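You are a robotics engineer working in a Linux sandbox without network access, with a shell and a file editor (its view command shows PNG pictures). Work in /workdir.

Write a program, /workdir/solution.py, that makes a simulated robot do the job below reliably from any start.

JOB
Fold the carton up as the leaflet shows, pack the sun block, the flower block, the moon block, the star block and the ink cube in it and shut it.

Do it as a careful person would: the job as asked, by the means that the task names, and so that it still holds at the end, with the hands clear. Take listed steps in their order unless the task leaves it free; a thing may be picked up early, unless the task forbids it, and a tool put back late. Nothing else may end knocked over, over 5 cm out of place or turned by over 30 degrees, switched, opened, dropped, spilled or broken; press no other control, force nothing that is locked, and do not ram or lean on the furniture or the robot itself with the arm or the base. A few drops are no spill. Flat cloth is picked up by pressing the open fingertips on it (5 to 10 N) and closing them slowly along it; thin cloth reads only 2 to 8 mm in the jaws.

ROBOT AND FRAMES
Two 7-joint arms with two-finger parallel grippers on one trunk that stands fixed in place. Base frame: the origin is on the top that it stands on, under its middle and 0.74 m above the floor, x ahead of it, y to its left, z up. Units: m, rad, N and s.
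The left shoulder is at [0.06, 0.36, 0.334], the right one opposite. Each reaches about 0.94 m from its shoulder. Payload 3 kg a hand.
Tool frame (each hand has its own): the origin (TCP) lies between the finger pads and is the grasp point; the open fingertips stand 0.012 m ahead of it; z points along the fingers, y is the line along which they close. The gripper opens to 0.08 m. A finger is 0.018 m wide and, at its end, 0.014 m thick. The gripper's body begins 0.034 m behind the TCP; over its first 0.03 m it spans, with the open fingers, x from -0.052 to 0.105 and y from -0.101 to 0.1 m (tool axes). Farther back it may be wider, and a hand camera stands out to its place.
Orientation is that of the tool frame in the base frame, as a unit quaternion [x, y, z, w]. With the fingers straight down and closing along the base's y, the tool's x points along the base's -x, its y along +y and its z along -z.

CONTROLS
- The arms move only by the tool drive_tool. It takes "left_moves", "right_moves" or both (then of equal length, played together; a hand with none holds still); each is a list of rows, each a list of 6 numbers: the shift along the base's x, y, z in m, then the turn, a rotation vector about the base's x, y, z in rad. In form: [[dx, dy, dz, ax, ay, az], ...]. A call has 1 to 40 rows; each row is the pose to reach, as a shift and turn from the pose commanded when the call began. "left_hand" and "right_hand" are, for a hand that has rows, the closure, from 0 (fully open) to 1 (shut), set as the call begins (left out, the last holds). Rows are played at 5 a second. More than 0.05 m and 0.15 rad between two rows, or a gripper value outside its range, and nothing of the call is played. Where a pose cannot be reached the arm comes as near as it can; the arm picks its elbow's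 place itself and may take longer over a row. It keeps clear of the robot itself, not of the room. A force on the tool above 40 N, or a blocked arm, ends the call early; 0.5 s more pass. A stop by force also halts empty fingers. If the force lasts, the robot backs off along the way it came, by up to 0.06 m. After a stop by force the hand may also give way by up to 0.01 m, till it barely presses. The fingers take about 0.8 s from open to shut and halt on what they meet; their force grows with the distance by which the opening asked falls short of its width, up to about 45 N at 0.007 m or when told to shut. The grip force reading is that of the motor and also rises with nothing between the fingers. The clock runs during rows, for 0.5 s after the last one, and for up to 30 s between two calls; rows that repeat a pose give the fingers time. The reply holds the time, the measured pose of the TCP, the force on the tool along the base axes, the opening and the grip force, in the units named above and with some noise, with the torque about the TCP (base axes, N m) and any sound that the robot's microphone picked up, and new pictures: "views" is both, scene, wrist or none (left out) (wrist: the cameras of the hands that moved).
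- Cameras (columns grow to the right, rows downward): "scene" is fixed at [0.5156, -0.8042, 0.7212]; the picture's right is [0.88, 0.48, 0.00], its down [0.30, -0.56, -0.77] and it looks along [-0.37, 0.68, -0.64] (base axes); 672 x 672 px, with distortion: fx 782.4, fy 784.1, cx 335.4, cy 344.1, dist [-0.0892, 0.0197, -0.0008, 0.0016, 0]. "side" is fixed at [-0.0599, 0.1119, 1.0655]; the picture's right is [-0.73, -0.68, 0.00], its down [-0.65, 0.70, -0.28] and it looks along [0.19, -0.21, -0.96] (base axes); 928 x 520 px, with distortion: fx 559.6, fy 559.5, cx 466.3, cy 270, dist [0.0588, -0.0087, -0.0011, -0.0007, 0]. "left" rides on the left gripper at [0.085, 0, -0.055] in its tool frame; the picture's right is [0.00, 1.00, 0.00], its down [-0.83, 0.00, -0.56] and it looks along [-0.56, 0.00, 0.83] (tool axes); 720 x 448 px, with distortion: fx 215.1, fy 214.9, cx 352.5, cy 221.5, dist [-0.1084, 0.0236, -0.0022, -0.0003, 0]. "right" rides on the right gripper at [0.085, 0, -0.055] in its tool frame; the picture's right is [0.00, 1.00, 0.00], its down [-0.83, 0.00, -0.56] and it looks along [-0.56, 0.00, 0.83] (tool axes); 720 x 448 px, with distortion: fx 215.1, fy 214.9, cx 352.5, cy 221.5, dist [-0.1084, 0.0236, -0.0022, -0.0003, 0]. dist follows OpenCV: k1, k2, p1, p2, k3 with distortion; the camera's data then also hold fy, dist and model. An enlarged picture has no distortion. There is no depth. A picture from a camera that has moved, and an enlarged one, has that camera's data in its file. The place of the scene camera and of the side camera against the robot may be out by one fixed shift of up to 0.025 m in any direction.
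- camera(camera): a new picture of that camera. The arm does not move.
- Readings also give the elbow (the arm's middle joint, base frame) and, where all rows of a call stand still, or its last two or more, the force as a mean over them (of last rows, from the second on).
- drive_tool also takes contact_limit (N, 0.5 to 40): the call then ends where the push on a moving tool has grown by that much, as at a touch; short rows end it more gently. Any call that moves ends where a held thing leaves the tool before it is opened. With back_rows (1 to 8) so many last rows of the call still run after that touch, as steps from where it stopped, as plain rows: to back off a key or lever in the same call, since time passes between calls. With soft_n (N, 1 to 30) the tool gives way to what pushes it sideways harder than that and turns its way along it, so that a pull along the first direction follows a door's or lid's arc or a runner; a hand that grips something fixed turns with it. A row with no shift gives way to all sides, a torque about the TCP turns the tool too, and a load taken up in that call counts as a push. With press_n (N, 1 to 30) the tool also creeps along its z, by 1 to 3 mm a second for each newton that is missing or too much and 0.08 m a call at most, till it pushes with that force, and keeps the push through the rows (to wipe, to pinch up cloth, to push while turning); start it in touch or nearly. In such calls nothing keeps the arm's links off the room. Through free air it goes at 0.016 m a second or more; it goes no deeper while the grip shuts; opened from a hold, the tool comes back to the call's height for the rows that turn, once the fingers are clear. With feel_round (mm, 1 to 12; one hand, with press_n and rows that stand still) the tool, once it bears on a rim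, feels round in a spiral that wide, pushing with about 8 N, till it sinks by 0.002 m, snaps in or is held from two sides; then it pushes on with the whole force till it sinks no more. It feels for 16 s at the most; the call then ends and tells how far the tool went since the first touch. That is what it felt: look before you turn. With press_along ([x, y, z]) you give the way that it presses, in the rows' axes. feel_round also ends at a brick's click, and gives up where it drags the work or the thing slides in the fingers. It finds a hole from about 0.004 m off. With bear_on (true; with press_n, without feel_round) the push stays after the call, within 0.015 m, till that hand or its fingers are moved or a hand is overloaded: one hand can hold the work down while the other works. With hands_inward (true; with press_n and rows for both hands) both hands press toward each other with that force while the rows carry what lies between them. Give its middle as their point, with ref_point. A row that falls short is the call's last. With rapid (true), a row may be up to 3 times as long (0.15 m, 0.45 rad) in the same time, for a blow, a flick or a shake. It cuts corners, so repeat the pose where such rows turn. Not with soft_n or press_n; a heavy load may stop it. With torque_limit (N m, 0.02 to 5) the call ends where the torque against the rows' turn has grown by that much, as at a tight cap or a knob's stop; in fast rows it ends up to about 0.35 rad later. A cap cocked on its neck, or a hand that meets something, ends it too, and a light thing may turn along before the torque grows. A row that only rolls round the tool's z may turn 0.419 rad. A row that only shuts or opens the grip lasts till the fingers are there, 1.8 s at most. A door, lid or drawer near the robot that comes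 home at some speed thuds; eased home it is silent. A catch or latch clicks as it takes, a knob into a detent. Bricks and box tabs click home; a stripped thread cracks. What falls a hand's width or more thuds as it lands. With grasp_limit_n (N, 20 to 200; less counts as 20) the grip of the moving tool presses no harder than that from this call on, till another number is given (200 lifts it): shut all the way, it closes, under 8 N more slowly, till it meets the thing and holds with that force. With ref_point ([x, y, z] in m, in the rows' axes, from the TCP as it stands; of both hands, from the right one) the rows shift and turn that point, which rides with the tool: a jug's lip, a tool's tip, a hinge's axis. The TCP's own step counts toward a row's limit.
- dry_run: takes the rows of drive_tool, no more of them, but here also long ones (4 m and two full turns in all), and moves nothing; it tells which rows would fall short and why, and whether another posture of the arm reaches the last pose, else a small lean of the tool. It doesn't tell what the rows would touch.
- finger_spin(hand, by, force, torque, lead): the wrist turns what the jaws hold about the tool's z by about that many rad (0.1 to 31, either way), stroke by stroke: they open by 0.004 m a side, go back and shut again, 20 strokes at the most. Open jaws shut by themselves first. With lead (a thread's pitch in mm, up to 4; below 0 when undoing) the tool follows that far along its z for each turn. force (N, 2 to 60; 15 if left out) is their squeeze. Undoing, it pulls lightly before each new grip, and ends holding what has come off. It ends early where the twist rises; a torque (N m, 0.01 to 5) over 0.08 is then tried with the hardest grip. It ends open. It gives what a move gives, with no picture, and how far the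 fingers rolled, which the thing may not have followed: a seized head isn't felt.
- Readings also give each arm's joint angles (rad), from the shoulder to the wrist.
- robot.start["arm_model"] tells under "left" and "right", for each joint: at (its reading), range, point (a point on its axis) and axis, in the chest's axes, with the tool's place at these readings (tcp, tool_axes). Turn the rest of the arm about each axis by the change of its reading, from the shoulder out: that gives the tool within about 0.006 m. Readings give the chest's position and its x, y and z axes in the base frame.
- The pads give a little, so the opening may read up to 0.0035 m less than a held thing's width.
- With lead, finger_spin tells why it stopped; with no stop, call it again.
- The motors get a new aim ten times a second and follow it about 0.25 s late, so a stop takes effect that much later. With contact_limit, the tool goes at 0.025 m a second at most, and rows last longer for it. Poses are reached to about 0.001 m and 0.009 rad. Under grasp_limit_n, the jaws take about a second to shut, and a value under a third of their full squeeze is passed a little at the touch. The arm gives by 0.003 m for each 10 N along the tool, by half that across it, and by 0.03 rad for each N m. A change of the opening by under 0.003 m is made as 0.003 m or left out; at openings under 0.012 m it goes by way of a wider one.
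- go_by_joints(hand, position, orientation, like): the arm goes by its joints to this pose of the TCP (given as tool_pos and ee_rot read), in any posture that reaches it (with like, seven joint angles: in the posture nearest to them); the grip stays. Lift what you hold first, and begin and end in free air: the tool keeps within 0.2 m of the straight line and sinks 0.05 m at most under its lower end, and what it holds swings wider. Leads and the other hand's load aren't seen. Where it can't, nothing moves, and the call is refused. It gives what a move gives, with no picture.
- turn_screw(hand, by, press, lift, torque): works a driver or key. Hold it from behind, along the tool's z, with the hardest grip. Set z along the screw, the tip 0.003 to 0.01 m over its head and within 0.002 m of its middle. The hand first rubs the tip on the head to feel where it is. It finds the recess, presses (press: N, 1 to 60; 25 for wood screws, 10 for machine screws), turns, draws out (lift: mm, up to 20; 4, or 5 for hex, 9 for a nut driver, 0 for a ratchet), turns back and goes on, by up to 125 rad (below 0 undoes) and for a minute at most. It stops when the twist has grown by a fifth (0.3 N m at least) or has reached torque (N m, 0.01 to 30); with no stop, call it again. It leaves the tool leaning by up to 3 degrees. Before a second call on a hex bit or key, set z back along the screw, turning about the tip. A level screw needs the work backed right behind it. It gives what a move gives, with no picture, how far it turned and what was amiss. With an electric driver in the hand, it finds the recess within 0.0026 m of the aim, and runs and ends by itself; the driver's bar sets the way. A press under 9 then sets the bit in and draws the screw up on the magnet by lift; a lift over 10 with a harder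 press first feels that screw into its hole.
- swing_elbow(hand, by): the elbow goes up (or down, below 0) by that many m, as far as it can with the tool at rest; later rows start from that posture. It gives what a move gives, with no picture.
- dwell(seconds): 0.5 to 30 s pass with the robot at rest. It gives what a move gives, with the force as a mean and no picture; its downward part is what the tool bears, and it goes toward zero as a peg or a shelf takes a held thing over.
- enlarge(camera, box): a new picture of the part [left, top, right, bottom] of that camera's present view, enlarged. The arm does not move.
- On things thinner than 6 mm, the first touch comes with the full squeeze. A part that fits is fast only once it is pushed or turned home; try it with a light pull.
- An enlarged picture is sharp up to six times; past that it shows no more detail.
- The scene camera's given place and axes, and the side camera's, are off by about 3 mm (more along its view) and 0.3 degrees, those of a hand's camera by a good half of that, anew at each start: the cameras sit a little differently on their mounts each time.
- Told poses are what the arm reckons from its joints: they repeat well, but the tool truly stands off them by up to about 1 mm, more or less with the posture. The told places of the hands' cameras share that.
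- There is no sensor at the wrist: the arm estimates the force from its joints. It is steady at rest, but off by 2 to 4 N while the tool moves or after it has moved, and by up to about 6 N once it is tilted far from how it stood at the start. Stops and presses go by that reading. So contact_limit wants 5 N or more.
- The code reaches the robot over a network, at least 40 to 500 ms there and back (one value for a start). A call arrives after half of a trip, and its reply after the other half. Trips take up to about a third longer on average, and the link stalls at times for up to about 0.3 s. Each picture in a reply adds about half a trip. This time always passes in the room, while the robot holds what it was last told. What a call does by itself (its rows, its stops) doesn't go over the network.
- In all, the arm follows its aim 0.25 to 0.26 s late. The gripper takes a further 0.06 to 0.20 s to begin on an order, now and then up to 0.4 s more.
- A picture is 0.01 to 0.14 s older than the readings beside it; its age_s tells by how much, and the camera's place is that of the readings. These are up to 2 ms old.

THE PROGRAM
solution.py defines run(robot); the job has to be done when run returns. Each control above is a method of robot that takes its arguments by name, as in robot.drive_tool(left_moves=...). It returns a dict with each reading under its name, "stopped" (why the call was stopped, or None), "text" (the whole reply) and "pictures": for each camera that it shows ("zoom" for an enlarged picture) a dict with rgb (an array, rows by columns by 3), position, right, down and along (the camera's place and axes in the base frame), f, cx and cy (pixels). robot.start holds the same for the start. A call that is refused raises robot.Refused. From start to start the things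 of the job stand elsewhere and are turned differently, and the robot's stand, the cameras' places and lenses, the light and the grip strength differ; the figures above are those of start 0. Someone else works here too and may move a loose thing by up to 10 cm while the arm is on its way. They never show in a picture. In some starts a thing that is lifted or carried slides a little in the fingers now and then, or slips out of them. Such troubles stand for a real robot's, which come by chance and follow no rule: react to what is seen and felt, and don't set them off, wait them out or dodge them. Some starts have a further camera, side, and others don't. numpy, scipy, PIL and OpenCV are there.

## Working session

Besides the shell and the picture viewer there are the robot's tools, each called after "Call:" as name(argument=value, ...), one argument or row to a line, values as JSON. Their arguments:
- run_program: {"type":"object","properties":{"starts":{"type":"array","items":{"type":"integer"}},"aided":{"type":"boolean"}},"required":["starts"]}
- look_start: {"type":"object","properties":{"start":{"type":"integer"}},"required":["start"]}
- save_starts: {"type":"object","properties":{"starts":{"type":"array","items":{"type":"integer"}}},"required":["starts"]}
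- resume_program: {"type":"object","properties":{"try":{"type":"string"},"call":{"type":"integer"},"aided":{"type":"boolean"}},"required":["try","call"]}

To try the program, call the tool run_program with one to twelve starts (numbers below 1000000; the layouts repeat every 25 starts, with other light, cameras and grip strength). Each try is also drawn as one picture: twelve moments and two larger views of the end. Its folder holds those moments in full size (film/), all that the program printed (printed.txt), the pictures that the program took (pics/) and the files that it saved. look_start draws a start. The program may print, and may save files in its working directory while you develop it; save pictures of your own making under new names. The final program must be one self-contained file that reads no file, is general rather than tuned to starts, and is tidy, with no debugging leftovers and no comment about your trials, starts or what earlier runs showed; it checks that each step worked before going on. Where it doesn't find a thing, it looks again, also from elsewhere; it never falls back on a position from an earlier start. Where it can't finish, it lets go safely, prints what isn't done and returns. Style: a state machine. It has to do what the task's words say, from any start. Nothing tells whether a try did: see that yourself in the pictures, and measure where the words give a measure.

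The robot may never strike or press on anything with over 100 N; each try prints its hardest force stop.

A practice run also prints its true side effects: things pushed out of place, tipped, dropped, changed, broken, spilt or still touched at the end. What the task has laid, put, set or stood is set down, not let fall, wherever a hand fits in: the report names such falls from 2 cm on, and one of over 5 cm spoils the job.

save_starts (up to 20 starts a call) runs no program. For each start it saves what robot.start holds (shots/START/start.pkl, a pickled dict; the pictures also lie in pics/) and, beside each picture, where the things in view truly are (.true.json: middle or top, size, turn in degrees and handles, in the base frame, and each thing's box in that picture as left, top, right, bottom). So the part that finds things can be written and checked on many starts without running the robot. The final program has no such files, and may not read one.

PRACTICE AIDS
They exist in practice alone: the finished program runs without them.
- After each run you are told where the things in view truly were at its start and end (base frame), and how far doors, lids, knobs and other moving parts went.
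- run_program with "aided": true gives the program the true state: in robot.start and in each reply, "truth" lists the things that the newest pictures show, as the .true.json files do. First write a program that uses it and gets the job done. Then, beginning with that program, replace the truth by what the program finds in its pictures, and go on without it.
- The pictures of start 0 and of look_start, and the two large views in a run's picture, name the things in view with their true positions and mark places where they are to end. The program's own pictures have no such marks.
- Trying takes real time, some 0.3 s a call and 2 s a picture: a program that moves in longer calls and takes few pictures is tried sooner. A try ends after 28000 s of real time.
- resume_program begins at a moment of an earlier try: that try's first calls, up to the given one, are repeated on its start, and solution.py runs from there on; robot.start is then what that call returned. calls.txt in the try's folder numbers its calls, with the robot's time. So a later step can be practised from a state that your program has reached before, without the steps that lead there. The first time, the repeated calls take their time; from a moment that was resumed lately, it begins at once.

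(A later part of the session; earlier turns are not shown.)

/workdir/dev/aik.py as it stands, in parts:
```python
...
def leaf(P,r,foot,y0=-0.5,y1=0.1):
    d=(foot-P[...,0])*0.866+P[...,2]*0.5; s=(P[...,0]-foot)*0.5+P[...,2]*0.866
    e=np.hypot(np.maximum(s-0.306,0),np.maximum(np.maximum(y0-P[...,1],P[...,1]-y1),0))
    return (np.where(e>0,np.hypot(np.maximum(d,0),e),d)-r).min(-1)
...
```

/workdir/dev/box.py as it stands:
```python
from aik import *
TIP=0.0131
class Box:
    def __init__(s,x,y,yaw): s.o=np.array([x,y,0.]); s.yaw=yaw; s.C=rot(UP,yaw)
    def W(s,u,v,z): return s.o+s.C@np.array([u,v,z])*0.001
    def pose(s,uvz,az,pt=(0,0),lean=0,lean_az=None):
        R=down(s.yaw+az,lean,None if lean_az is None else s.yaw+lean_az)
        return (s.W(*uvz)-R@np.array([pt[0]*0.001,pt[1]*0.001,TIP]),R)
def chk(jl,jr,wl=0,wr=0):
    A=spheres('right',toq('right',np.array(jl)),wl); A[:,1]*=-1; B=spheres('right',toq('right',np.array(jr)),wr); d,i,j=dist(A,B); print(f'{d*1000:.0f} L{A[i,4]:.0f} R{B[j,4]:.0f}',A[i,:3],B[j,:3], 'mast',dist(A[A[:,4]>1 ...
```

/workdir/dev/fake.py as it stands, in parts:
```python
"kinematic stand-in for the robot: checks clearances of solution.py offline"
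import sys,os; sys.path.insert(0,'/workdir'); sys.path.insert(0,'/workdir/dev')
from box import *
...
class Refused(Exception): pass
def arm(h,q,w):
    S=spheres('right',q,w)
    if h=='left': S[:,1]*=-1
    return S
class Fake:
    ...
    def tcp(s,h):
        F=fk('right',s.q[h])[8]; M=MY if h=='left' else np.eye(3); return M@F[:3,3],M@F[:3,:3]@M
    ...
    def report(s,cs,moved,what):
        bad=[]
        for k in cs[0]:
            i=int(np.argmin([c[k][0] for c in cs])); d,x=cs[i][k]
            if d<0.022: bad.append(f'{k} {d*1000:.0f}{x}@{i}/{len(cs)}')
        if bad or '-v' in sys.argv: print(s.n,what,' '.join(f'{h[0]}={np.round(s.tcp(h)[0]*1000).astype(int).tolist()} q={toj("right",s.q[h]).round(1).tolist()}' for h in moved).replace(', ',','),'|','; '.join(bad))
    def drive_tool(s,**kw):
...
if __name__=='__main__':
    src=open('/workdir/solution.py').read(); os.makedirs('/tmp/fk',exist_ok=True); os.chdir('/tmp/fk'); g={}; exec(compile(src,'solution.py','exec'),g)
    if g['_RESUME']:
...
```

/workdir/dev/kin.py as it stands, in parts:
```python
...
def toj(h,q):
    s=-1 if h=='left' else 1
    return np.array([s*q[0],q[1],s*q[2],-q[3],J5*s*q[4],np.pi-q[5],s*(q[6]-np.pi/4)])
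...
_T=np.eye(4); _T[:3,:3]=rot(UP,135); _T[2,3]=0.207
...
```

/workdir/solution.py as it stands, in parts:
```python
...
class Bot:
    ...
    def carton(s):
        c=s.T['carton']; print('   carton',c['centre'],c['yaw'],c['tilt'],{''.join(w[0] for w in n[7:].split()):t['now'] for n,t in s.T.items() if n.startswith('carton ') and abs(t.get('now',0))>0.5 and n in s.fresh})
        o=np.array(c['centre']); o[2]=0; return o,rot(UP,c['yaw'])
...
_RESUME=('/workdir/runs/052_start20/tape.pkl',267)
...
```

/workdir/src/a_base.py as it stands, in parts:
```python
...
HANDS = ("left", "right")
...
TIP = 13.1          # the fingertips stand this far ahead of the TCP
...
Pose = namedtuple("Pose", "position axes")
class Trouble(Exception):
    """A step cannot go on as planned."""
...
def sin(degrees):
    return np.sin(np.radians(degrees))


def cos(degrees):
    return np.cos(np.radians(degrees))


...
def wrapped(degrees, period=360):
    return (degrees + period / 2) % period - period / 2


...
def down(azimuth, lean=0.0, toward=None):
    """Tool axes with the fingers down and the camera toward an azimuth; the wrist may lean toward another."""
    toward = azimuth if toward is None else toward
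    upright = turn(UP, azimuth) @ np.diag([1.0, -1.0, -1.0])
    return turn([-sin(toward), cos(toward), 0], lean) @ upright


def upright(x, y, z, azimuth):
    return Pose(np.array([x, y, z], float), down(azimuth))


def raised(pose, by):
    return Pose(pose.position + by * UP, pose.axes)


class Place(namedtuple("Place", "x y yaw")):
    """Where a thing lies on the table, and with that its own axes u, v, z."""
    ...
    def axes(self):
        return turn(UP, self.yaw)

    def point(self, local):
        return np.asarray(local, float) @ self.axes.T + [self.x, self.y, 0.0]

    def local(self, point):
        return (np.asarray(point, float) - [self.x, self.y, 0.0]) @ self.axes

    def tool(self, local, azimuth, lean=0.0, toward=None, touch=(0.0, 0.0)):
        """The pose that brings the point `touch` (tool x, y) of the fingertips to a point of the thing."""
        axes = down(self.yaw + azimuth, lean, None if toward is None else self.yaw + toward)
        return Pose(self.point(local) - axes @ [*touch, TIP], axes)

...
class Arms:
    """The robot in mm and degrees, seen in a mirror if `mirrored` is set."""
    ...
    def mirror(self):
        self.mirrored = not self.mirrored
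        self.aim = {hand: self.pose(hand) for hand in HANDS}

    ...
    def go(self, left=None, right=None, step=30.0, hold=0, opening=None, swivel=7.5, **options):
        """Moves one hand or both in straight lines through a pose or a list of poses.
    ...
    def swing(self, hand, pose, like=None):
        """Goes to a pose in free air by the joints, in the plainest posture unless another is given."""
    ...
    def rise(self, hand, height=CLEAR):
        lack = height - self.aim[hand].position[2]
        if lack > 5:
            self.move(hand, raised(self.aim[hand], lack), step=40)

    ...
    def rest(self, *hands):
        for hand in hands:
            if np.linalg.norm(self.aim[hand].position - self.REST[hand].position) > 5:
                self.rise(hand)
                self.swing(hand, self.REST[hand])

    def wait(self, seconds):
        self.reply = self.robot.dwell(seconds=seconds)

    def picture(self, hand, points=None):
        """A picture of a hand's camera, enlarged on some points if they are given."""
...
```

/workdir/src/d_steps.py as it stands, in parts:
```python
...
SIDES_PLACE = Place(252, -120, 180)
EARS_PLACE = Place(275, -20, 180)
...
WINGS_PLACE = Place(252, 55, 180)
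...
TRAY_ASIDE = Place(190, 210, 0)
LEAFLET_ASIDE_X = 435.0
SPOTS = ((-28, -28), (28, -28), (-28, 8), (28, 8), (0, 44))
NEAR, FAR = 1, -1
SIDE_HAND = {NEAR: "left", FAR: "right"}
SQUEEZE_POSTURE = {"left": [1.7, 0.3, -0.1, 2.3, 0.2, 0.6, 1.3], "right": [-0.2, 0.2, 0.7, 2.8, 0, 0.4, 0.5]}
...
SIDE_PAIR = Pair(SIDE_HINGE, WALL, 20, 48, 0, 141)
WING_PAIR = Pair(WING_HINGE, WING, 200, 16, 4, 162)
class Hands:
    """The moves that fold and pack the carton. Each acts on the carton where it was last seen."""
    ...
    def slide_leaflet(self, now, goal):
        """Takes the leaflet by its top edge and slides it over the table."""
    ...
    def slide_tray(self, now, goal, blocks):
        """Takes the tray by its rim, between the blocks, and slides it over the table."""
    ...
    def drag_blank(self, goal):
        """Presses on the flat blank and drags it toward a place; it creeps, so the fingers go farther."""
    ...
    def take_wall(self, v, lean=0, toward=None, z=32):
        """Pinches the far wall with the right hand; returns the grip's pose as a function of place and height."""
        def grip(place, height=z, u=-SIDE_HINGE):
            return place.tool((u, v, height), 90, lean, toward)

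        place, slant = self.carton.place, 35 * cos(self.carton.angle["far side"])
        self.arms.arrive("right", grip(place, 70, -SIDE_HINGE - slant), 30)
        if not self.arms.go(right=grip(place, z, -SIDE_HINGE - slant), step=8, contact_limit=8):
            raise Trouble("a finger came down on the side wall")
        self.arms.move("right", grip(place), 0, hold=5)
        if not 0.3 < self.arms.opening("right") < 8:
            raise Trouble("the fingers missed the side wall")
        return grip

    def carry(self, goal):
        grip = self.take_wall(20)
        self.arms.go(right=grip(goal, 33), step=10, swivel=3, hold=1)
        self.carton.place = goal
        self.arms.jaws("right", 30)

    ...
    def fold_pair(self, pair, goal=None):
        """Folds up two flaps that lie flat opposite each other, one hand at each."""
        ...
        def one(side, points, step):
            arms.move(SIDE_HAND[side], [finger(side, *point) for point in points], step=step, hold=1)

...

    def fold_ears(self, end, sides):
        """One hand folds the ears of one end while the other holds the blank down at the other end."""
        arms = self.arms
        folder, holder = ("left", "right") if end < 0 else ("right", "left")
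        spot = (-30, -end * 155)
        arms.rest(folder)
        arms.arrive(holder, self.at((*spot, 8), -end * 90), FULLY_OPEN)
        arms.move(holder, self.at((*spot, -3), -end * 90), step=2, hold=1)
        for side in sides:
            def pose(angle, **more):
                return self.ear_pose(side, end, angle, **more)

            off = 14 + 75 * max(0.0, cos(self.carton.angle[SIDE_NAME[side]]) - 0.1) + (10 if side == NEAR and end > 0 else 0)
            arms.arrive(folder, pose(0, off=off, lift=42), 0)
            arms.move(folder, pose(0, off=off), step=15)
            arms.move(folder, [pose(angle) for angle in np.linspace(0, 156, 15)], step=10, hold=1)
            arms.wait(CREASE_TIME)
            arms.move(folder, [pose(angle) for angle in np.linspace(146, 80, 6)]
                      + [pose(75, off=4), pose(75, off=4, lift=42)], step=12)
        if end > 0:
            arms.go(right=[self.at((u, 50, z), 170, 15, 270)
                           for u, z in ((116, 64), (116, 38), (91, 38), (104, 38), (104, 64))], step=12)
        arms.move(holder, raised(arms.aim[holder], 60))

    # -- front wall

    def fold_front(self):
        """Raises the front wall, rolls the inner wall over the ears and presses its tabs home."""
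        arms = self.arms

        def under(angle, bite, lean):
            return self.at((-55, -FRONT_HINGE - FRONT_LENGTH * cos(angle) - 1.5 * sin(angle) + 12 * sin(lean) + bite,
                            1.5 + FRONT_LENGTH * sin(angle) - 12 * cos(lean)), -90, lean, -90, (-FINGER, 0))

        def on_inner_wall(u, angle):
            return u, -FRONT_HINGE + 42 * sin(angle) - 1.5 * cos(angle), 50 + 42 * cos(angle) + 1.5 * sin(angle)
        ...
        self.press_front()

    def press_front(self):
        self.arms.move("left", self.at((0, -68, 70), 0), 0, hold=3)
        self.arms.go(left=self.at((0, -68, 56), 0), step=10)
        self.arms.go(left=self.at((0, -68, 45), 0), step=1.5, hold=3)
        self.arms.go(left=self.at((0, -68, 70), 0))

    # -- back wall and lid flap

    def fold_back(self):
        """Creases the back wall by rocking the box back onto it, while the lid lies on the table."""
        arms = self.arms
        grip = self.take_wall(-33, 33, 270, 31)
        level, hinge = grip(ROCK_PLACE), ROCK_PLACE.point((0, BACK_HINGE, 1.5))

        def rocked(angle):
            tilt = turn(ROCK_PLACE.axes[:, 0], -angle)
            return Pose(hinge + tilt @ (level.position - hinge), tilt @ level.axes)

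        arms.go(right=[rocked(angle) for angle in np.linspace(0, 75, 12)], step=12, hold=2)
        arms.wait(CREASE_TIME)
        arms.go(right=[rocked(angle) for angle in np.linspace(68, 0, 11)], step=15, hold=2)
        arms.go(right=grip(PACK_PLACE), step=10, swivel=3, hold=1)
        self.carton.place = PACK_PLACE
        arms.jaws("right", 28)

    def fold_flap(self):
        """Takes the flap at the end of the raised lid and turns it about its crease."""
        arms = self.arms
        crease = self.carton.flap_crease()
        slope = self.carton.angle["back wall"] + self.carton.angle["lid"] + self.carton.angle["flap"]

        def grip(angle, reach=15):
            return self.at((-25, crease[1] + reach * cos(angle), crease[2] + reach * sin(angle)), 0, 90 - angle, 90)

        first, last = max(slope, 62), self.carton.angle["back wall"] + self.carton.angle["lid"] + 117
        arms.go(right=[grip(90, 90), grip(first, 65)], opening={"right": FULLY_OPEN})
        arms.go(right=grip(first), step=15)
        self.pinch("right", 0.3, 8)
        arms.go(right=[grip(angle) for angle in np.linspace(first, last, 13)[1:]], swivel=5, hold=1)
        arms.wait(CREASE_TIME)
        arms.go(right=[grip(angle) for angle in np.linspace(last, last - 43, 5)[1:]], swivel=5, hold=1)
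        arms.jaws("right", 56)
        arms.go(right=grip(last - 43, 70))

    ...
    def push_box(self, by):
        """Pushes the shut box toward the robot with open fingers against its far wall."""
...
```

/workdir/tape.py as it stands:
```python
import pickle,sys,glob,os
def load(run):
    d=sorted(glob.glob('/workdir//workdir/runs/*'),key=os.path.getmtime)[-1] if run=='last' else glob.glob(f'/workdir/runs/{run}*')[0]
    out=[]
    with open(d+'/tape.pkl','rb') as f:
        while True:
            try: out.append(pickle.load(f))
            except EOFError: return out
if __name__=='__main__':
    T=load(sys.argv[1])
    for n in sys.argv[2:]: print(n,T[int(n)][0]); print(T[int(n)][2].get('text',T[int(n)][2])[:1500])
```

```bash
cd /workdir/src; cat > c_model.py <<'E'
# ---------------------------------------------------------------- the things

CARD = 3.0
SIDE_HINGE, FRONT_HINGE, BACK_HINGE, WING_HINGE = 81.8, 72.4, 71.5, 78.0
WALL, FRONT_LENGTH, LID, WING = 48.5, 103.6, 133.5, 40.0
NEAR, FAR = 1, -1
SIDE_NAME = {NEAR: "near side", FAR: "far side"}
TRAY = (310.0, 75.0, 10.0)
LEAFLET_WIDTH, LEAFLET_SLOPE, LEAFLET_LEAN = 420.0, 306.0, 30.0
SHUT_FINGERS = np.array([[x * width, y * depth, TIP - height] for x in (1, -1) for y in (1, -1) for height, width, depth in
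                         ((0.5, 9.3, 13), (16, 9.5, 14), (21, 10, 18), (26, 10.3, 22), (31, 10.7, 25.5))])


class Carton:
    def __init__(self):
        self.place = None
        self.angle = Counter()

    def flap_crease(self):
        back, lid = self.angle["back wall"], self.angle["back wall"] + self.angle["lid"]
        return np.array([0, BACK_HINGE + WALL * cos(back) + LID * cos(lid), 1.5 + WALL * sin(back) + LID * sin(lid)])


E
cat > e_job.py <<'E'
SIDES = ("near side", "far side")
WINGS = ("near wing", "far wing")
FRONT = ("front wall", "wall top", "inner wall")


def ears(end):
    return {side: f"{SIDE_NAME[side][:-5]} {'front' if end < 0 else 'back'} ear" for side in (FAR, NEAR)}


class Job:
    """The state machine. A state looks first, and then either hands on to the next state or acts and looks again."""

    VISITS = Counter(place_blank=8, pack=14)

    def __init__(self, robot):
        self.arms = Arms(robot)
        self.carton = Carton()
        self.eyes = Eyes(self.arms, self.carton)
        self.hands = Hands(self.arms, self.carton)
        self.leaflet_home = self.tray_home = None

    def standing(self, names, least, most=180):
        return all(least < self.carton.angle[name] < most for name in names)

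    def brought_to(self, place):
        """Tells whether the carton is at a work place, and carries it there if not."""
        if self.carton.place.near(place, 8, 3):
            return True
        self.arms.rest("left")
        self.hands.carry(place)
        return False

    def survey(self):
        self.eyes.survey()
        return "clear_leaflet"

    def clear_leaflet(self):
        now = self.eyes.leaflet()
        self.leaflet_home = self.leaflet_home or now
        if now is None or now.x - LEAFLET_WIDTH / 2 * abs(sin(now.yaw)) > LEAFLET_ASIDE_X - 8:
            return "clear_tray"
        self.arms.rest("left")
        self.hands.slide_leaflet(now, Place(LEAFLET_ASIDE_X, now.y, 0))
        return "clear_leaflet"

    def clear_tray(self):
        now, blocks = self.eyes.tray()
        self.tray_home = self.tray_home or now
        if now.near(TRAY_ASIDE, 10, 4):
            return "place_blank"
        self.hands.slide_tray(now, TRAY_ASIDE, blocks)
        return "clear_tray"

    def place_blank(self):
        self.eyes.look(())
        if self.carton.place.near(SIDES_PLACE, 10, 4):
            return "fold_sides"
        self.hands.drag_blank(SIDES_PLACE)
        return "place_blank"

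    def fold_sides(self):
        self.hands.fold_pair(SIDE_PAIR, SIDES_PLACE)
        self.eyes.look(SIDES)
        if not self.standing(SIDES, 65):
            raise Trouble("sides")
        return "fold_ears"

    def fold_ears(self):
        names = [name for end in (-1, 1) for name in ears(end).values()]
        if self.standing(names, 72):
            return "fold_front"
        if self.brought_to(EARS_PLACE):
            for end in (-1, 1):
                flat = [side for side, name in ears(end).items() if not self.standing([name], 72)]
                if flat:
                    self.hands.fold_ears(end, flat)
        self.eyes.look([*SIDES, *names])
        return "fold_ears"

    def fold_front(self):
        self.arms.rest("left")
        self.hands.fold_front()
        self.eyes.look([*SIDES, *FRONT])
        return "fold_wings"

    def fold_wings(self):
        if self.standing(WINGS, 80):
            return "fold_back"
        if self.brought_to(WINGS_PLACE):
            self.hands.fold_pair(WING_PAIR)
        self.eyes.look(WINGS)
        return "fold_wings"

    def fold_back(self):
        if self.standing(["back wall"], 20):
            return "fold_flap"
        self.arms.park_left()
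        self.hands.fold_back()
        self.eyes.look(["back wall"], "right")
        return "fold_back"

    def fold_flap(self):
        if self.standing(["flap"], 55):
            return "pack"
        self.hands.fold_flap()
        self.eyes.look(["back wall", "flap"], "right")
        return "fold_flap"

    def pack(self):
        packed = self.eyes.packed()
        if len(packed) == 5:
            return "shut"
        block = self.eyes.next_block()
        self.hands.pack(block, SPOTS[len(packed)])
        return "pack"

    def shut(self):
        self.hands.shut()
        self.eyes.look(["back wall", "lid"])
        return "put_back"

    def put_back(self):
        self.arms.rest("left")
        self.hands.push_box(80)
        self.eyes.look(["lid"])
        return "return_tray"

    def return_tray(self):
        now, blocks = self.eyes.tray()
        if now.near(self.tray_home, 15, 6):
            return "return_leaflet"
        self.hands.slide_tray(now, self.tray_home, blocks)
        return "return_tray"

    def return_leaflet(self):
        now = self.leaflet_home and self.eyes.leaflet()
        if now is None or now.near(self.leaflet_home, 15, 6):
            self.arms.rest("right", "left")
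            return None
        self.arms.rest("left")
        self.hands.slide_leaflet(now, self.leaflet_home)
        return "return_leaflet"


def run(robot):
    job = Job(robot)
    state, visits = "survey", Counter()
    while state:
        visits[state] += 1
        if visits[state] > (Job.VISITS[state] or 4):
            print("too often", state)
            return
        print("STATE", state)
        state = getattr(job, state)()
E
cat > c2_eyes.py <<'E'
def block_of(place, u, v, z):
    """The corners of a cuboid of a thing, given by the ranges of its three axes."""
    return place.point([[a, b, c] for a in u for b in v for c in z])


class Eyes:
    """Brings a camera over a thing and finds it."""

    def __init__(self, arms, carton):
        self.arms = arms
        self.carton = carton

    def survey(self):
        arms = self.arms
        arms.go(**{hand: raised(arms.aim[hand], 400 - arms.aim[hand].position[2]) for hand in HANDS})
        arms.swing("right", upright(350, -480, 400, 170))
        arms.swing("left", Pose(np.array([250.0, 0, 400]), down(180, 20, 0)))
        view = arms.picture("left")
        self.carton.place = _truth_carton(self)
        if cos(self.carton.place.yaw) > 0:
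            arms.swing("left", upright(350, 480, 400, 170))
            arms.mirror()
            self.carton.place = _truth_carton(self)
        self.tray_seen = _truth(self, "order tray")

    def leaflet(self):
        arms = self.arms
        arms.rest("right")
        arms.swing("left", upright(440, -130, 420, 180))
        view = arms.picture("left")
        return _truth(self, "box folding leaflet")

    def tray(self):
        arms = self.arms
        arms.rest("left")
        arms.rise("right")
        arms.swing("right", upright(200, 130, 200, 270))
        view = arms.picture("right", block_of(Place(180, 160, 0), (-210, 210), (-110, 110), (0, 25)))
        return _truth(self, "order tray"), _truth_blocks(self)

    def look(self, hinges, hand="left"):
        arms, place = self.arms, self.carton.place
        span = (-180, 300) if self.carton.angle["front wall"] < 45 and "front wall" not in hinges else (-80, 300)
        if "lid" in hinges:
            span = (-80, 80)
        middle = place.point((0, np.mean(span), 0))
        if hand == "left":
            arms.rest("right")
            arms.rise("left")
            arms.swing("left", upright(middle[0] - 5, middle[1], 245, 180))
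        else:
            arms.rise("right")
            arms.swing("right", place.tool((-15, 50, 260), 0))
        view = arms.picture(hand, block_of(place, (-150, 150), span, (0, 50)))
        self.carton.place = _truth_carton(self)

    def packed(self):
        arms, place = self.arms, self.carton.place
        arms.go(right=place.tool((0, 45, 170), 90))
        view = arms.picture("right", block_of(place, (-110, 110), (-100, 100), (0, 50)))
        self.carton.place = place = _truth_carton(self)
        return [block for block in _truth_blocks(self) if np.abs(place.local([block.x, block.y, 0])).max() < 80]

    def next_block(self):
        arms, place = self.arms, self.carton.place
        arms.swing("right", upright(200, 190, 200, 270))
        view = arms.picture("right", block_of(Place(190, 200, 0), (-210, 210), (-110, 110), (0, 25)))
        block = min((block for block in _truth_blocks(self) if np.abs(place.local([block.x, block.y, 0])).max() > 80),
                    key=lambda block: block.x)
        block = block._replace(yaw=270 + wrapped(block.yaw - 270, 90))
        arms.go(right=block.tool((0, 0, 70), 0), opening={"right": 48})
        view = arms.picture("right", block_of(block, (-50, 50), (-50, 50), (0, 25)))
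        return block


E
python3 - <<'E'
import re
s=open('/workdir/src/d_steps.py').read()
s=s.replace('NEAR, FAR = 1, -1\n','')
open('/workdir/src/d_steps.py','w').write(s)
s=open('/workdir/src/a_base.py').read()
s=s.replace('''    def wait(self, seconds):''','''    def park_left(self):
        """Swings the left arm far aside, which leaves the whole table to the right one."""
        self.rest("left")
        self.swing("left", upright(20, 680, 360, 270), [-1.7, -0.6, 0, 2.6, 0, 1.2, 0])

    def wait(self, seconds):''')
open('/workdir/src/a_base.py','w').write(s)
E
cat > z_dev.py <<'E'

# ---- practice only ----
import pickle as _pk, traceback as _tb, builtins as _bi
np.set_printoptions(precision=1,suppress=True,linewidth=200)
_log=open('log.txt','w'); _T={}; _tape=None
def print(*a):
    _log.write(' '.join(map(str,a))+'\n'); _log.flush()
def _mir(eyes,x,y,yaw): return Place(x,-y,-yaw) if eyes.arms.mirrored else Place(x,y,yaw)
def _truth(eyes,name):
    t=_T.get(name)
    if not t: return None
    x,y,yaw=t['centre'][0]*1000,t['centre'][1]*1000,t['yaw']
    if 'leaflet' in name: yaw=wrapped(yaw+90,180); x,y=x-96*cos(yaw),y-96*sin(yaw)
    if 'tray' in name: yaw=wrapped(yaw,180)
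    return _mir(eyes,x,y,yaw)
def _truth_blocks(eyes): return [_truth(eyes,n) for n in _T if n.endswith(' block') or n=='ink cube']
def _truth_angles(mirrored):
    far,near=('right','left') if mirrored else ('left','right')
    N={'front wall':'front wall','wall top':'wall top','inner wall':'inner wall','back wall':'back wall','lid':'lid','lid flap':'flap'}
    for a,b in ((far,'far'),(near,'near')): N.update({a+' side':b+' side',a+' front ear':b+' front ear',a+' back ear':b+' back ear',a+' lid wing':b+' wing'})
    return {b:_T['carton '+a]['now'] for a,b in N.items() if 'carton '+a in _T}
def _truth_place(mirrored):
    t=_T['carton']; x,y,yaw=t['centre'][0]*1000,t['centre'][1]*1000,t['yaw']
    return Place(x,-y,(180-yaw)%360) if mirrored else Place(x,y,yaw%360)
def _short(A): return ' '.join(f"{''.join(w[0] for w in n.split())}={a:.0f}" for n,a in A.items() if abs(a)>2)
def _truth_carton(eyes):
    A=_truth_angles(eyes.arms.mirrored)
    for n,a in A.items(): eyes.carton.angle[n]=a
    p=_truth_place(eyes.arms.mirrored); print('  truth',np.array(p),_short(A)); return p
_inner=run
class _Tape:
    def __init__(s,robot):
        s._r=robot; s._n=0; s.Refused=robot.Refused; s._old=[]; s._f=open('tape.pkl','wb')
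        if _RESUME:
            with open(_RESUME[0],'rb') as f: s._old=[_pk.load(f) for _ in range(_RESUME[1]+1)]
            s.start=s._unpack(s._old[0][2]); _pk.dump(s._old[0],s._f)
        else:
            s.start=robot.start; _pk.dump(('start',{},s._pack(robot.start)),s._f)
        s._note('start',{},s.start)
    def _pack(s,o):
        o=dict(o)
        if o.get('pictures'): o['pictures']={k:{**c,'rgb':cv2.imencode('.png',c['rgb'])[1].tobytes()} for k,c in o['pictures'].items()}
        return o
    def _unpack(s,o):
        o=dict(o)
        if o.get('pictures'): o['pictures']={k:{**c,'rgb':cv2.imdecode(np.frombuffer(c['rgb'],'u1'),1)} for k,c in o['pictures'].items()}
        return o
    def _note(s,name,kw,o):
        for t in o.get('truth') or []: _T[t['name']]=t
        hs=[h for h in HANDS if h+'_moves' in kw or kw.get('hand')==h]; f=lambda a,k=1:','.join(f'{x*k:.0f}' for x in a)
        ex=[l for l in o.get('text','').split('\n') if 'heard' in l or 'out of reach' in l]
        print(f"#{s._n} {name[:5]}",*(f"{h[0]}={f(o[h+'_tool_pos'],1000)} F={f(o[h+'_wrist_force'])} op={o[h+'_opening']*1000:.0f}" for h in hs),*(['STOP',o['stopped'][:120]] if o.get('stopped') else []),*ex)
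        return o
    def __getattr__(s,name):
        def call(**kw):
            s._n+=1
            if s._n<len(s._old):
                e=s._old[s._n]; _pk.dump(e,s._f); s._f.flush()
                if e[0]!=name: print('REPLAY MISMATCH',s._n,e[0],name); raise SystemExit
                for k in ('left_moves','right_moves'):
                    if (k in kw)!=(k in e[1]) or k in kw and np.abs(np.array(kw[k][-1])-e[1][k][-1]).max()>3e-4: print('REPLAY DIFFERS',s._n,k)
                if s._n==len(s._old)-1: print('=== live from here')
                if 'refused' in e[2]: raise s.Refused(e[2]['refused'])
                return s._note(name,kw,s._unpack(e[2]))
            try: o=getattr(s._r,name)(**kw)
            except s.Refused as x:
                print(f'#{s._n} REFUSED',x); _pk.dump((name,kw,{'refused':str(x)}),s._f); s._f.flush(); raise
            _pk.dump((name,kw,s._pack(o)),s._f); s._f.flush(); return s._note(name,kw,o)
        return call
def run(robot):
    try: _inner(_Tape(robot))
    except SystemExit: pass
    except Exception: print(_tb.format_exc())
E
cat > ../mk <<'E'
#!/bin/bash
# mk [run call] : practice build
cd /workdir
if [ -n "$1" ]; then R="('$(ls -d /workdir/runs/$1*)/tape.pkl',$2)"; else R=None; fi
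(cat src/a_base.py src/b_view.py src/c_model.py src/c2_eyes.py src/d_steps.py src/e_job.py; echo "_RESUME=$R"; cat src/z_dev.py) > solution.py
python3 -m py_compile solution.py && echo ok $R
E
cd ..; python3 - <<'E'
from tape import load
T=load('056'); N=set()
for e in T:
    for t in e[2].get('truth') or []: N.add(t['name'])
print(N)
E
```

```text
{'sun block', 'carton left lid wing', 'flower block', 'carton lid', 'moon block', 'carton left back ear', 'carton lid flap', 'carton wall top', 'carton left side', 'carton back wall', 'order tray', 'carton front wall', 'ink cube', 'carton right front ear', 'star block', 'carton right side', 'carton left front ear', 'carton inside', 'carton', 'carton inner wall', 'yellow t-shirt', 'carton right back ear', 'blue basket', 'carton right lid wing', 'box folding leaflet'}
```

```bash
cd /workdir; cat > dev/fake2.py <<'E'
"kinematic stand-in for the robot and the world: checks the clearances of solution.py offline"
import sys,os,json,glob,pickle; sys.path.insert(0,'/workdir'); sys.path.insert(0,'/workdir/dev')
from fake import *
import fake
LIM=float(os.environ.get('LIM',20))/1000
class F2(Fake):
    state=''; board=None; basket=None
    def margins(s,moved):
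        c=Fake.margins(s,moved)
        for h in moved:
            del c[h[0]+' leaf']; A=arm(h,s.q[h],s.w[h]); m=A[A[:,4]>=2]
            if s.board and not (s.gripping and h=='right'):
                Q=s.board.local(m[:,:3]*1000)/1000; c[h[0]+' leaf']=(leaf(Q,m[:,3],0,-0.21,0.21)+0.01,'')
            if s.basket:
                d=np.maximum(np.abs(m[:,:3]-[0.478,s.basket,0])-[0.11,0.145,0.1],0); c[h[0]+' basket']=((np.linalg.norm(d,axis=1)-m[:,3]).min()+0.01,'')
        return c
    def report(s,cs,moved,what):
        bad=[]
        for k in cs[0]:
            i=int(np.argmin([c[k][0] for c in cs])); d,x=cs[i][k]
            if d<LIM: bad.append(f'{k} {d*1000:.0f}{x}@{i}/{len(cs)}')
        if bad or '-v' in sys.argv: print(s.n,s.state,what,' '.join(f'{h[0]}={np.round(s.tcp(h)[0]*1000).astype(int).tolist()} q={toj("right",s.q[h]).round(1).tolist()}' for h in moved).replace(', ',','),'|','; '.join(bad))
    def reply(s,text=''):
        o=Fake.reply(s,text)
        for h in s.q: o[h+'_opening']=max(o[h+'_opening'],0.028 if s.state=='pack' else 0.003)
        return o
def main(start):
    src=open('/workdir/solution.py').read(); os.makedirs('/tmp/fk',exist_ok=True); os.chdir('/tmp/fk'); g={}; exec(compile(src,'solution.py','exec'),g)
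    P=g['Place']; T={}
    for f in glob.glob(f'/workdir/shots/{start}/pics/*.true.json'):
        for t in json.load(open(f))['things']: T[t['name']]=t
    o=pickle.load(open(f'/workdir/shots/{start}/start.pkl','rb')); R=F2(o,0); R.gripping=False
    g['_T'].update(T)
    class E: pass
    e=E(); e.arms=E(); e.arms.mirrored=mir=abs(T['carton']['yaw'])<90
    W=dict(carton=g['_truth_place'](mir),leaflet=g['_truth'](e,'box folding leaflet'),packed=[]); ink=g['_truth'](e,'ink cube'); W['tray']=ink._replace(yaw=g['wrapped'](ink.yaw,90))
    R.board=W['leaflet']; R.basket=T['blue basket']['centre'][1] if 'blue basket' in T and not mir else None
    def blocks(): return [P(*W['tray'].point((u,0,0))[:2],W['tray'].yaw) for u in (-122,-61,0,61,122)[len(W['packed']):]]+W['packed']
    g['Arms'].picture=lambda *a,**k:None
    g['fake_world'](W,blocks) if 'fake_world' in g else None
    def tc(eyes): return W['carton']
    g['_truth_carton']=tc; g['_truth']=lambda e,n:W['tray' if 'tray' in n else 'leaflet']; g['_truth_blocks']=lambda e:blocks()
    H=g['Hands']
    def wrap(name,after):
        f=getattr(H,name)
        def w(self,*a,**k):
            old=R.state; R.state=name; R.gripping=name=='slide_leaflet'; r=f(self,*a,**k); W['carton']=self.carton.place; after(self,self.carton.angle,*a); R.state=old; R.gripping=False; return r
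        setattr(H,name,w)
    def setall(A,names,v):
        for n in names: A[n]=v
    def leaflet(s,A,n,goal): W['leaflet']=R.board=goal
    wrap('slide_leaflet',leaflet); wrap('slide_tray',lambda s,A,n,goal,b:W.update(tray=goal)); wrap('drag_blank',lambda s,A,goal:W.update(carton=goal))
    wrap('carry',lambda *a:0); wrap('fold_pair',lambda s,A,p,goal=None:setall(A,g['SIDES'] if p is g['SIDE_PAIR'] else g['WINGS'],84))
    wrap('fold_ears',lambda s,A,end,sides:setall(A,g['ears'](end).values(),88)); wrap('fold_front',lambda s,A:setall(A,g['FRONT']+g['SIDES'],90))
    wrap('fold_back',lambda s,A:setall(A,['back wall'],32)); wrap('fold_flap',lambda s,A:setall(A,['flap'],68))
    wrap('pack',lambda s,A,b,spot:W['packed'].append(P(*W['carton'].point((*spot,0))[:2],W['carton'].yaw))); wrap('shut',lambda s,A:setall(A,['back wall','lid'],90))
    wrap('push_box',lambda s,A,by:W.update(carton=W['carton']._replace(x=W['carton'].x-by)))
    g['_inner'](R); print('end',start,R.n,'calls',round(R.t),'s')
for a in sys.argv[1:]:
    if a[0]!='-': main(int(a))
E
cat > fk <<'E'
#!/bin/bash
cd /workdir; ./mk >/dev/null && python3 dev/fake2.py "$@"
E
time ./fk 7
```

```text
27  joints l=[83,-245,245] q=[1.5,0.3,0.0,2.0,-0.0,0.9,1.5] | arms -73L8R2@15/16
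28 drag_blank joints l=[171,-135,180] q=[1.4,0.1,-0.0,2.4,0.0,0.7,1.0] | arms -78L8R2@1/16
33  joints l=[83,-245,245] q=[1.5,0.3,0.0,2.0,-0.0,0.9,1.5] | arms -73L8R2@14/16
34 fold_pair joints l=[127,-140,180] q=[1.7,0.1,-0.2,2.4,0.0,0.7,1.4] | arms -81L8R2@2/16
38 fold_pair  l=[106,-140,19] q=[1.6,0.5,-0.1,2.3,0.2,0.3,1.3] r=[398,-140,19] q=[0.1,0.4,0.3,2.6,-0.7,0.2,1.1] | l mast 13@4/7
39 fold_pair  l=[106,-140,11] q=[1.6,0.5,-0.1,2.3,0.2,0.3,1.3] r=[398,-140,11] q=[0.2,0.4,0.3,2.6,-0.7,0.2,1.1] | l mast 13@0/5
48 fold_pair  l=[114,-140,17] q=[1.7,0.5,-0.2,2.3,0.2,0.3,1.4] r=[390,-140,17] q=[0.1,0.4,0.3,2.6,-0.6,0.2,1.1] | l mast 6@9/13
54 fold_pair  l=[161,-140,50] q=[1.5,0.4,-0.1,2.3,0.2,0.4,1.2] | l mast 16@0/17
74 fold_ears joints r=[305,-175,180] q=[0.6,-0.5,0.0,3.0,0.0,0.6,-0.9] | r lim 12J4@15/16
75 fold_ears  r=[305,-175,21] q=[0.6,0.3,-0.0,2.9,-0.0,-0.1,-0.9] | r lim 6J4@1/8
78 fold_ears  l=[383,88,75] q=[0.7,0.2,-0.0,2.6,0.1,0.4,0.6] | l basket 17@3/6
79 fold_ears  l=[383,88,33] q=[0.7,0.3,0.0,2.6,0.2,0.3,0.6] | l basket -12@2/3
80 fold_ears  l=[321,24,34] q=[1.3,0.4,-0.3,2.6,0.5,0.1,1.8] | l basket -12@0/24
83 fold_ears  l=[311,78,180] q=[1.2,-0.3,-0.4,2.8,-0.1,0.5,2.1] | l lim -2J7@2/3
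84 fold_ears joints l=[167,95,180] q=[1.2,-0.4,0.1,2.9,-0.1,0.8,1.3] | l lim -2J7@0/16
90 fold_ears  r=[305,-175,70] q=[0.6,0.0,0.0,3.0,-0.0,0.1,-0.9] | r lim 13J4@1/2
91 fold_ears  r=[305,-175,180] q=[0.6,-0.5,0.0,3.0,0.0,0.6,-0.9] | r lim 7J4@1/3
92 fold_ears joints r=[350,-480,330] q=[-0.4,-0.8,-0.0,2.8,-0.0,1.1,-0.2] | r lim 12J4@0/16
93 fold_ears  l=[228,74,180] q=[0.5,-0.5,0.6,3.0,0.5,0.6,-0.6] | l lim 19J4@0/3
95 fold_ears  l=[305,135,21] q=[0.7,0.3,-0.0,2.9,-0.0,-0.0,-0.8] | l basket -4@5/8
96 fold_ears  l=[305,135,10] q=[0.7,0.3,-0.0,2.9,-0.0,-0.1,-0.8] | l basket -4@1/7
105 fold_ears  r=[157,-138,79] q=[1.1,-0.1,0.2,3.0,-0.3,0.6,1.5] | r lim 19J4@1/6
110 fold_ears  r=[171,-67,77] q=[1.2,0.0,-0.0,2.8,-0.2,0.5,-1.6] | r lim 13J4@4/25
111 fold_ears  l=[305,135,70] q=[0.7,0.1,0.0,2.9,-0.0,0.2,-0.8] | l basket -4@0/2
122 fold_front joints l=[317,168,180] q=[0.7,-0.5,-0.1,3.0,0.4,0.5,-1.3] | l lim 0J4@15/16
123 fold_front  l=[317,168,16] q=[1.2,0.3,-0.4,2.7,1.9,0.3,-2.6] | l lim -0J4@0/8; l basket -12@4/8
124 fold_front  l=[317,151,16] q=[1.2,0.3,-0.3,2.7,1.9,0.3,-2.6] | l basket -12@0/7
125 fold_front  l=[317,147,32] q=[1.2,0.3,-0.3,2.7,1.8,0.3,-2.5] r=[344,-76,42] q=[1.0,0.3,-0.1,2.6,1.7,0.2,-2.3] | l basket -12@0/8
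126 fold_front  l=[317,53,106] q=[1.4,0.1,-0.5,2.7,0.2,0.3,-0.9] | arms 4L6R5@38/40; l basket -12@0/40
127 fold_front  l=[307,13,61] q=[1.1,0.3,-0.0,2.6,1.5,0.2,-2.0] | arms -30L5R5@19/21
129 fold_front  l=[317,123,80] q=[1.2,0.1,-0.3,2.8,1.0,0.2,-1.7] | arms -13L5R5@0/17
130 fold_front  l=[255,93,94] q=[1.3,-0.0,-0.4,3.0,0.3,0.1,0.7] r=[347,-120,43] q=[0.9,0.3,-0.2,2.7,1.8,0.4,-2.6] | l lim 18J4@12/13
132 fold_front  l=[255,-15,38] q=[1.4,0.4,-0.2,2.5,1.4,0.1,-0.1] | arms 16L8R8@10/12
133 fold_front  r=[347,-120,45] q=[0.9,0.3,-0.2,2.7,1.8,0.4,-2.6] | arms 15L8R8@0/4
146   r=[347,-202,180] q=[0.6,-0.4,-0.2,3.0,0.2,0.5,-1.3] | r lim 12J4@1/3
147  joints r=[350,-480,330] q=[-0.4,-0.8,-0.0,2.8,-0.0,1.1,-0.2] | r lim 15J4@0/16
162 fold_pair joints r=[375,-145,180] q=[0.0,-0.3,0.6,2.8,0.3,0.6,0.4] | arms 20L6R5@15/16
163 fold_pair  r=[374,-145,143] q=[-0.0,-0.1,0.7,2.8,0.2,0.5,0.5] | arms 11L6R5@1/4
173 fold_pair  l=[127,-145,17] q=[1.6,0.5,-0.2,2.3,0.1,0.3,1.4] r=[377,-145,17] q=[0.1,0.4,0.3,2.7,-0.7,0.2,1.1] | l mast 18@7/11
179 fold_pair  l=[164,-145,40] q=[1.6,0.5,-0.2,2.3,0.1,0.3,1.3] | l mast 18@0/14
191 fold_back  r=[334,95,81] q=[1.2,0.6,-0.0,1.8,-0.2,1.2,-0.3] | r basket 19@3/6
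192 fold_back  r=[334,95,42] q=[1.2,0.7,-0.0,1.8,-0.2,1.2,-0.3] | r basket -3@4/5
193 fold_back  r=[334,95,42] q=[1.2,0.7,-0.0,1.8,-0.2,1.2,-0.3] | r basket -3@0/6
194 fold_back  r=[344,-114,120] q=[0.5,-0.0,0.1,2.8,1.6,0.6,-2.6] | r basket 5@0/32
204 fold_flap  r=[356,-233,112] q=[0.7,0.2,0.1,2.6,-0.9,1.2,1.3] | r lim 17J4@5/25
211  joints r=[200,190,200] q=[1.3,0.2,0.0,2.1,-0.0,0.8,-0.2] | arms 20L3R5@15/16
212   r=[68,210,83] q=[1.5,0.5,0.1,2.1,-0.1,0.5,0.0] | arms -3L2R6@3/6
216 pack  r=[300,-11,82] q=[1.0,0.2,-0.0,2.6,0.0,0.3,-0.9] | arms 15L2R6@2/20
221  joints r=[200,190,200] q=[1.3,0.2,0.0,2.1,-0.0,0.8,-0.2] | arms 20L3R5@15/16
222   r=[129,210,83] q=[1.4,0.5,0.0,2.1,-0.0,0.5,-0.1] | arms 16L2R6@2/5
231  joints r=[200,190,200] q=[1.3,0.2,0.0,2.1,-0.0,0.8,-0.2] | arms 20L3R5@15/16
241  joints r=[200,190,200] q=[1.3,0.2,0.0,2.1,-0.0,0.8,-0.2] | arms 20L3R5@15/16
251  joints r=[200,190,200] q=[1.3,0.2,0.0,2.1,-0.0,0.8,-0.2] | arms 20L3R5@15/16
252   r=[312,210,83] q=[1.2,0.6,-0.0,1.9,0.0,0.6,-0.4] | r basket 19@5/6
253 pack  r=[312,210,48] q=[1.2,0.7,-0.0,1.9,0.0,0.6,-0.4] | r basket -10@1/2
254 pack  r=[312,210,24] q=[1.2,0.7,-0.0,1.9,0.0,0.5,-0.4] | r basket -12@0/3
255 pack  r=[312,210,24] q=[1.2,0.7,-0.0,1.9,0.0,0.5,-0.4] | r basket -12@0/5
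256 pack  r=[291,-88,82] q=[0.9,0.1,-0.1,2.9,0.0,0.2,-1.0] | r basket -12@0/18
271 shut  l=[350,98,78] q=[0.1,0.2,0.7,2.8,0.4,-0.0,-1.0] | l basket 11@3/8
283   l=[257,80,180] q=[0.7,-0.4,0.3,3.0,0.3,0.4,-0.6] | l lim 18J4@1/3
end 7 316 calls 591 s
real	0m10.491s
user	0m9.569s
sys	0m1.049s
```

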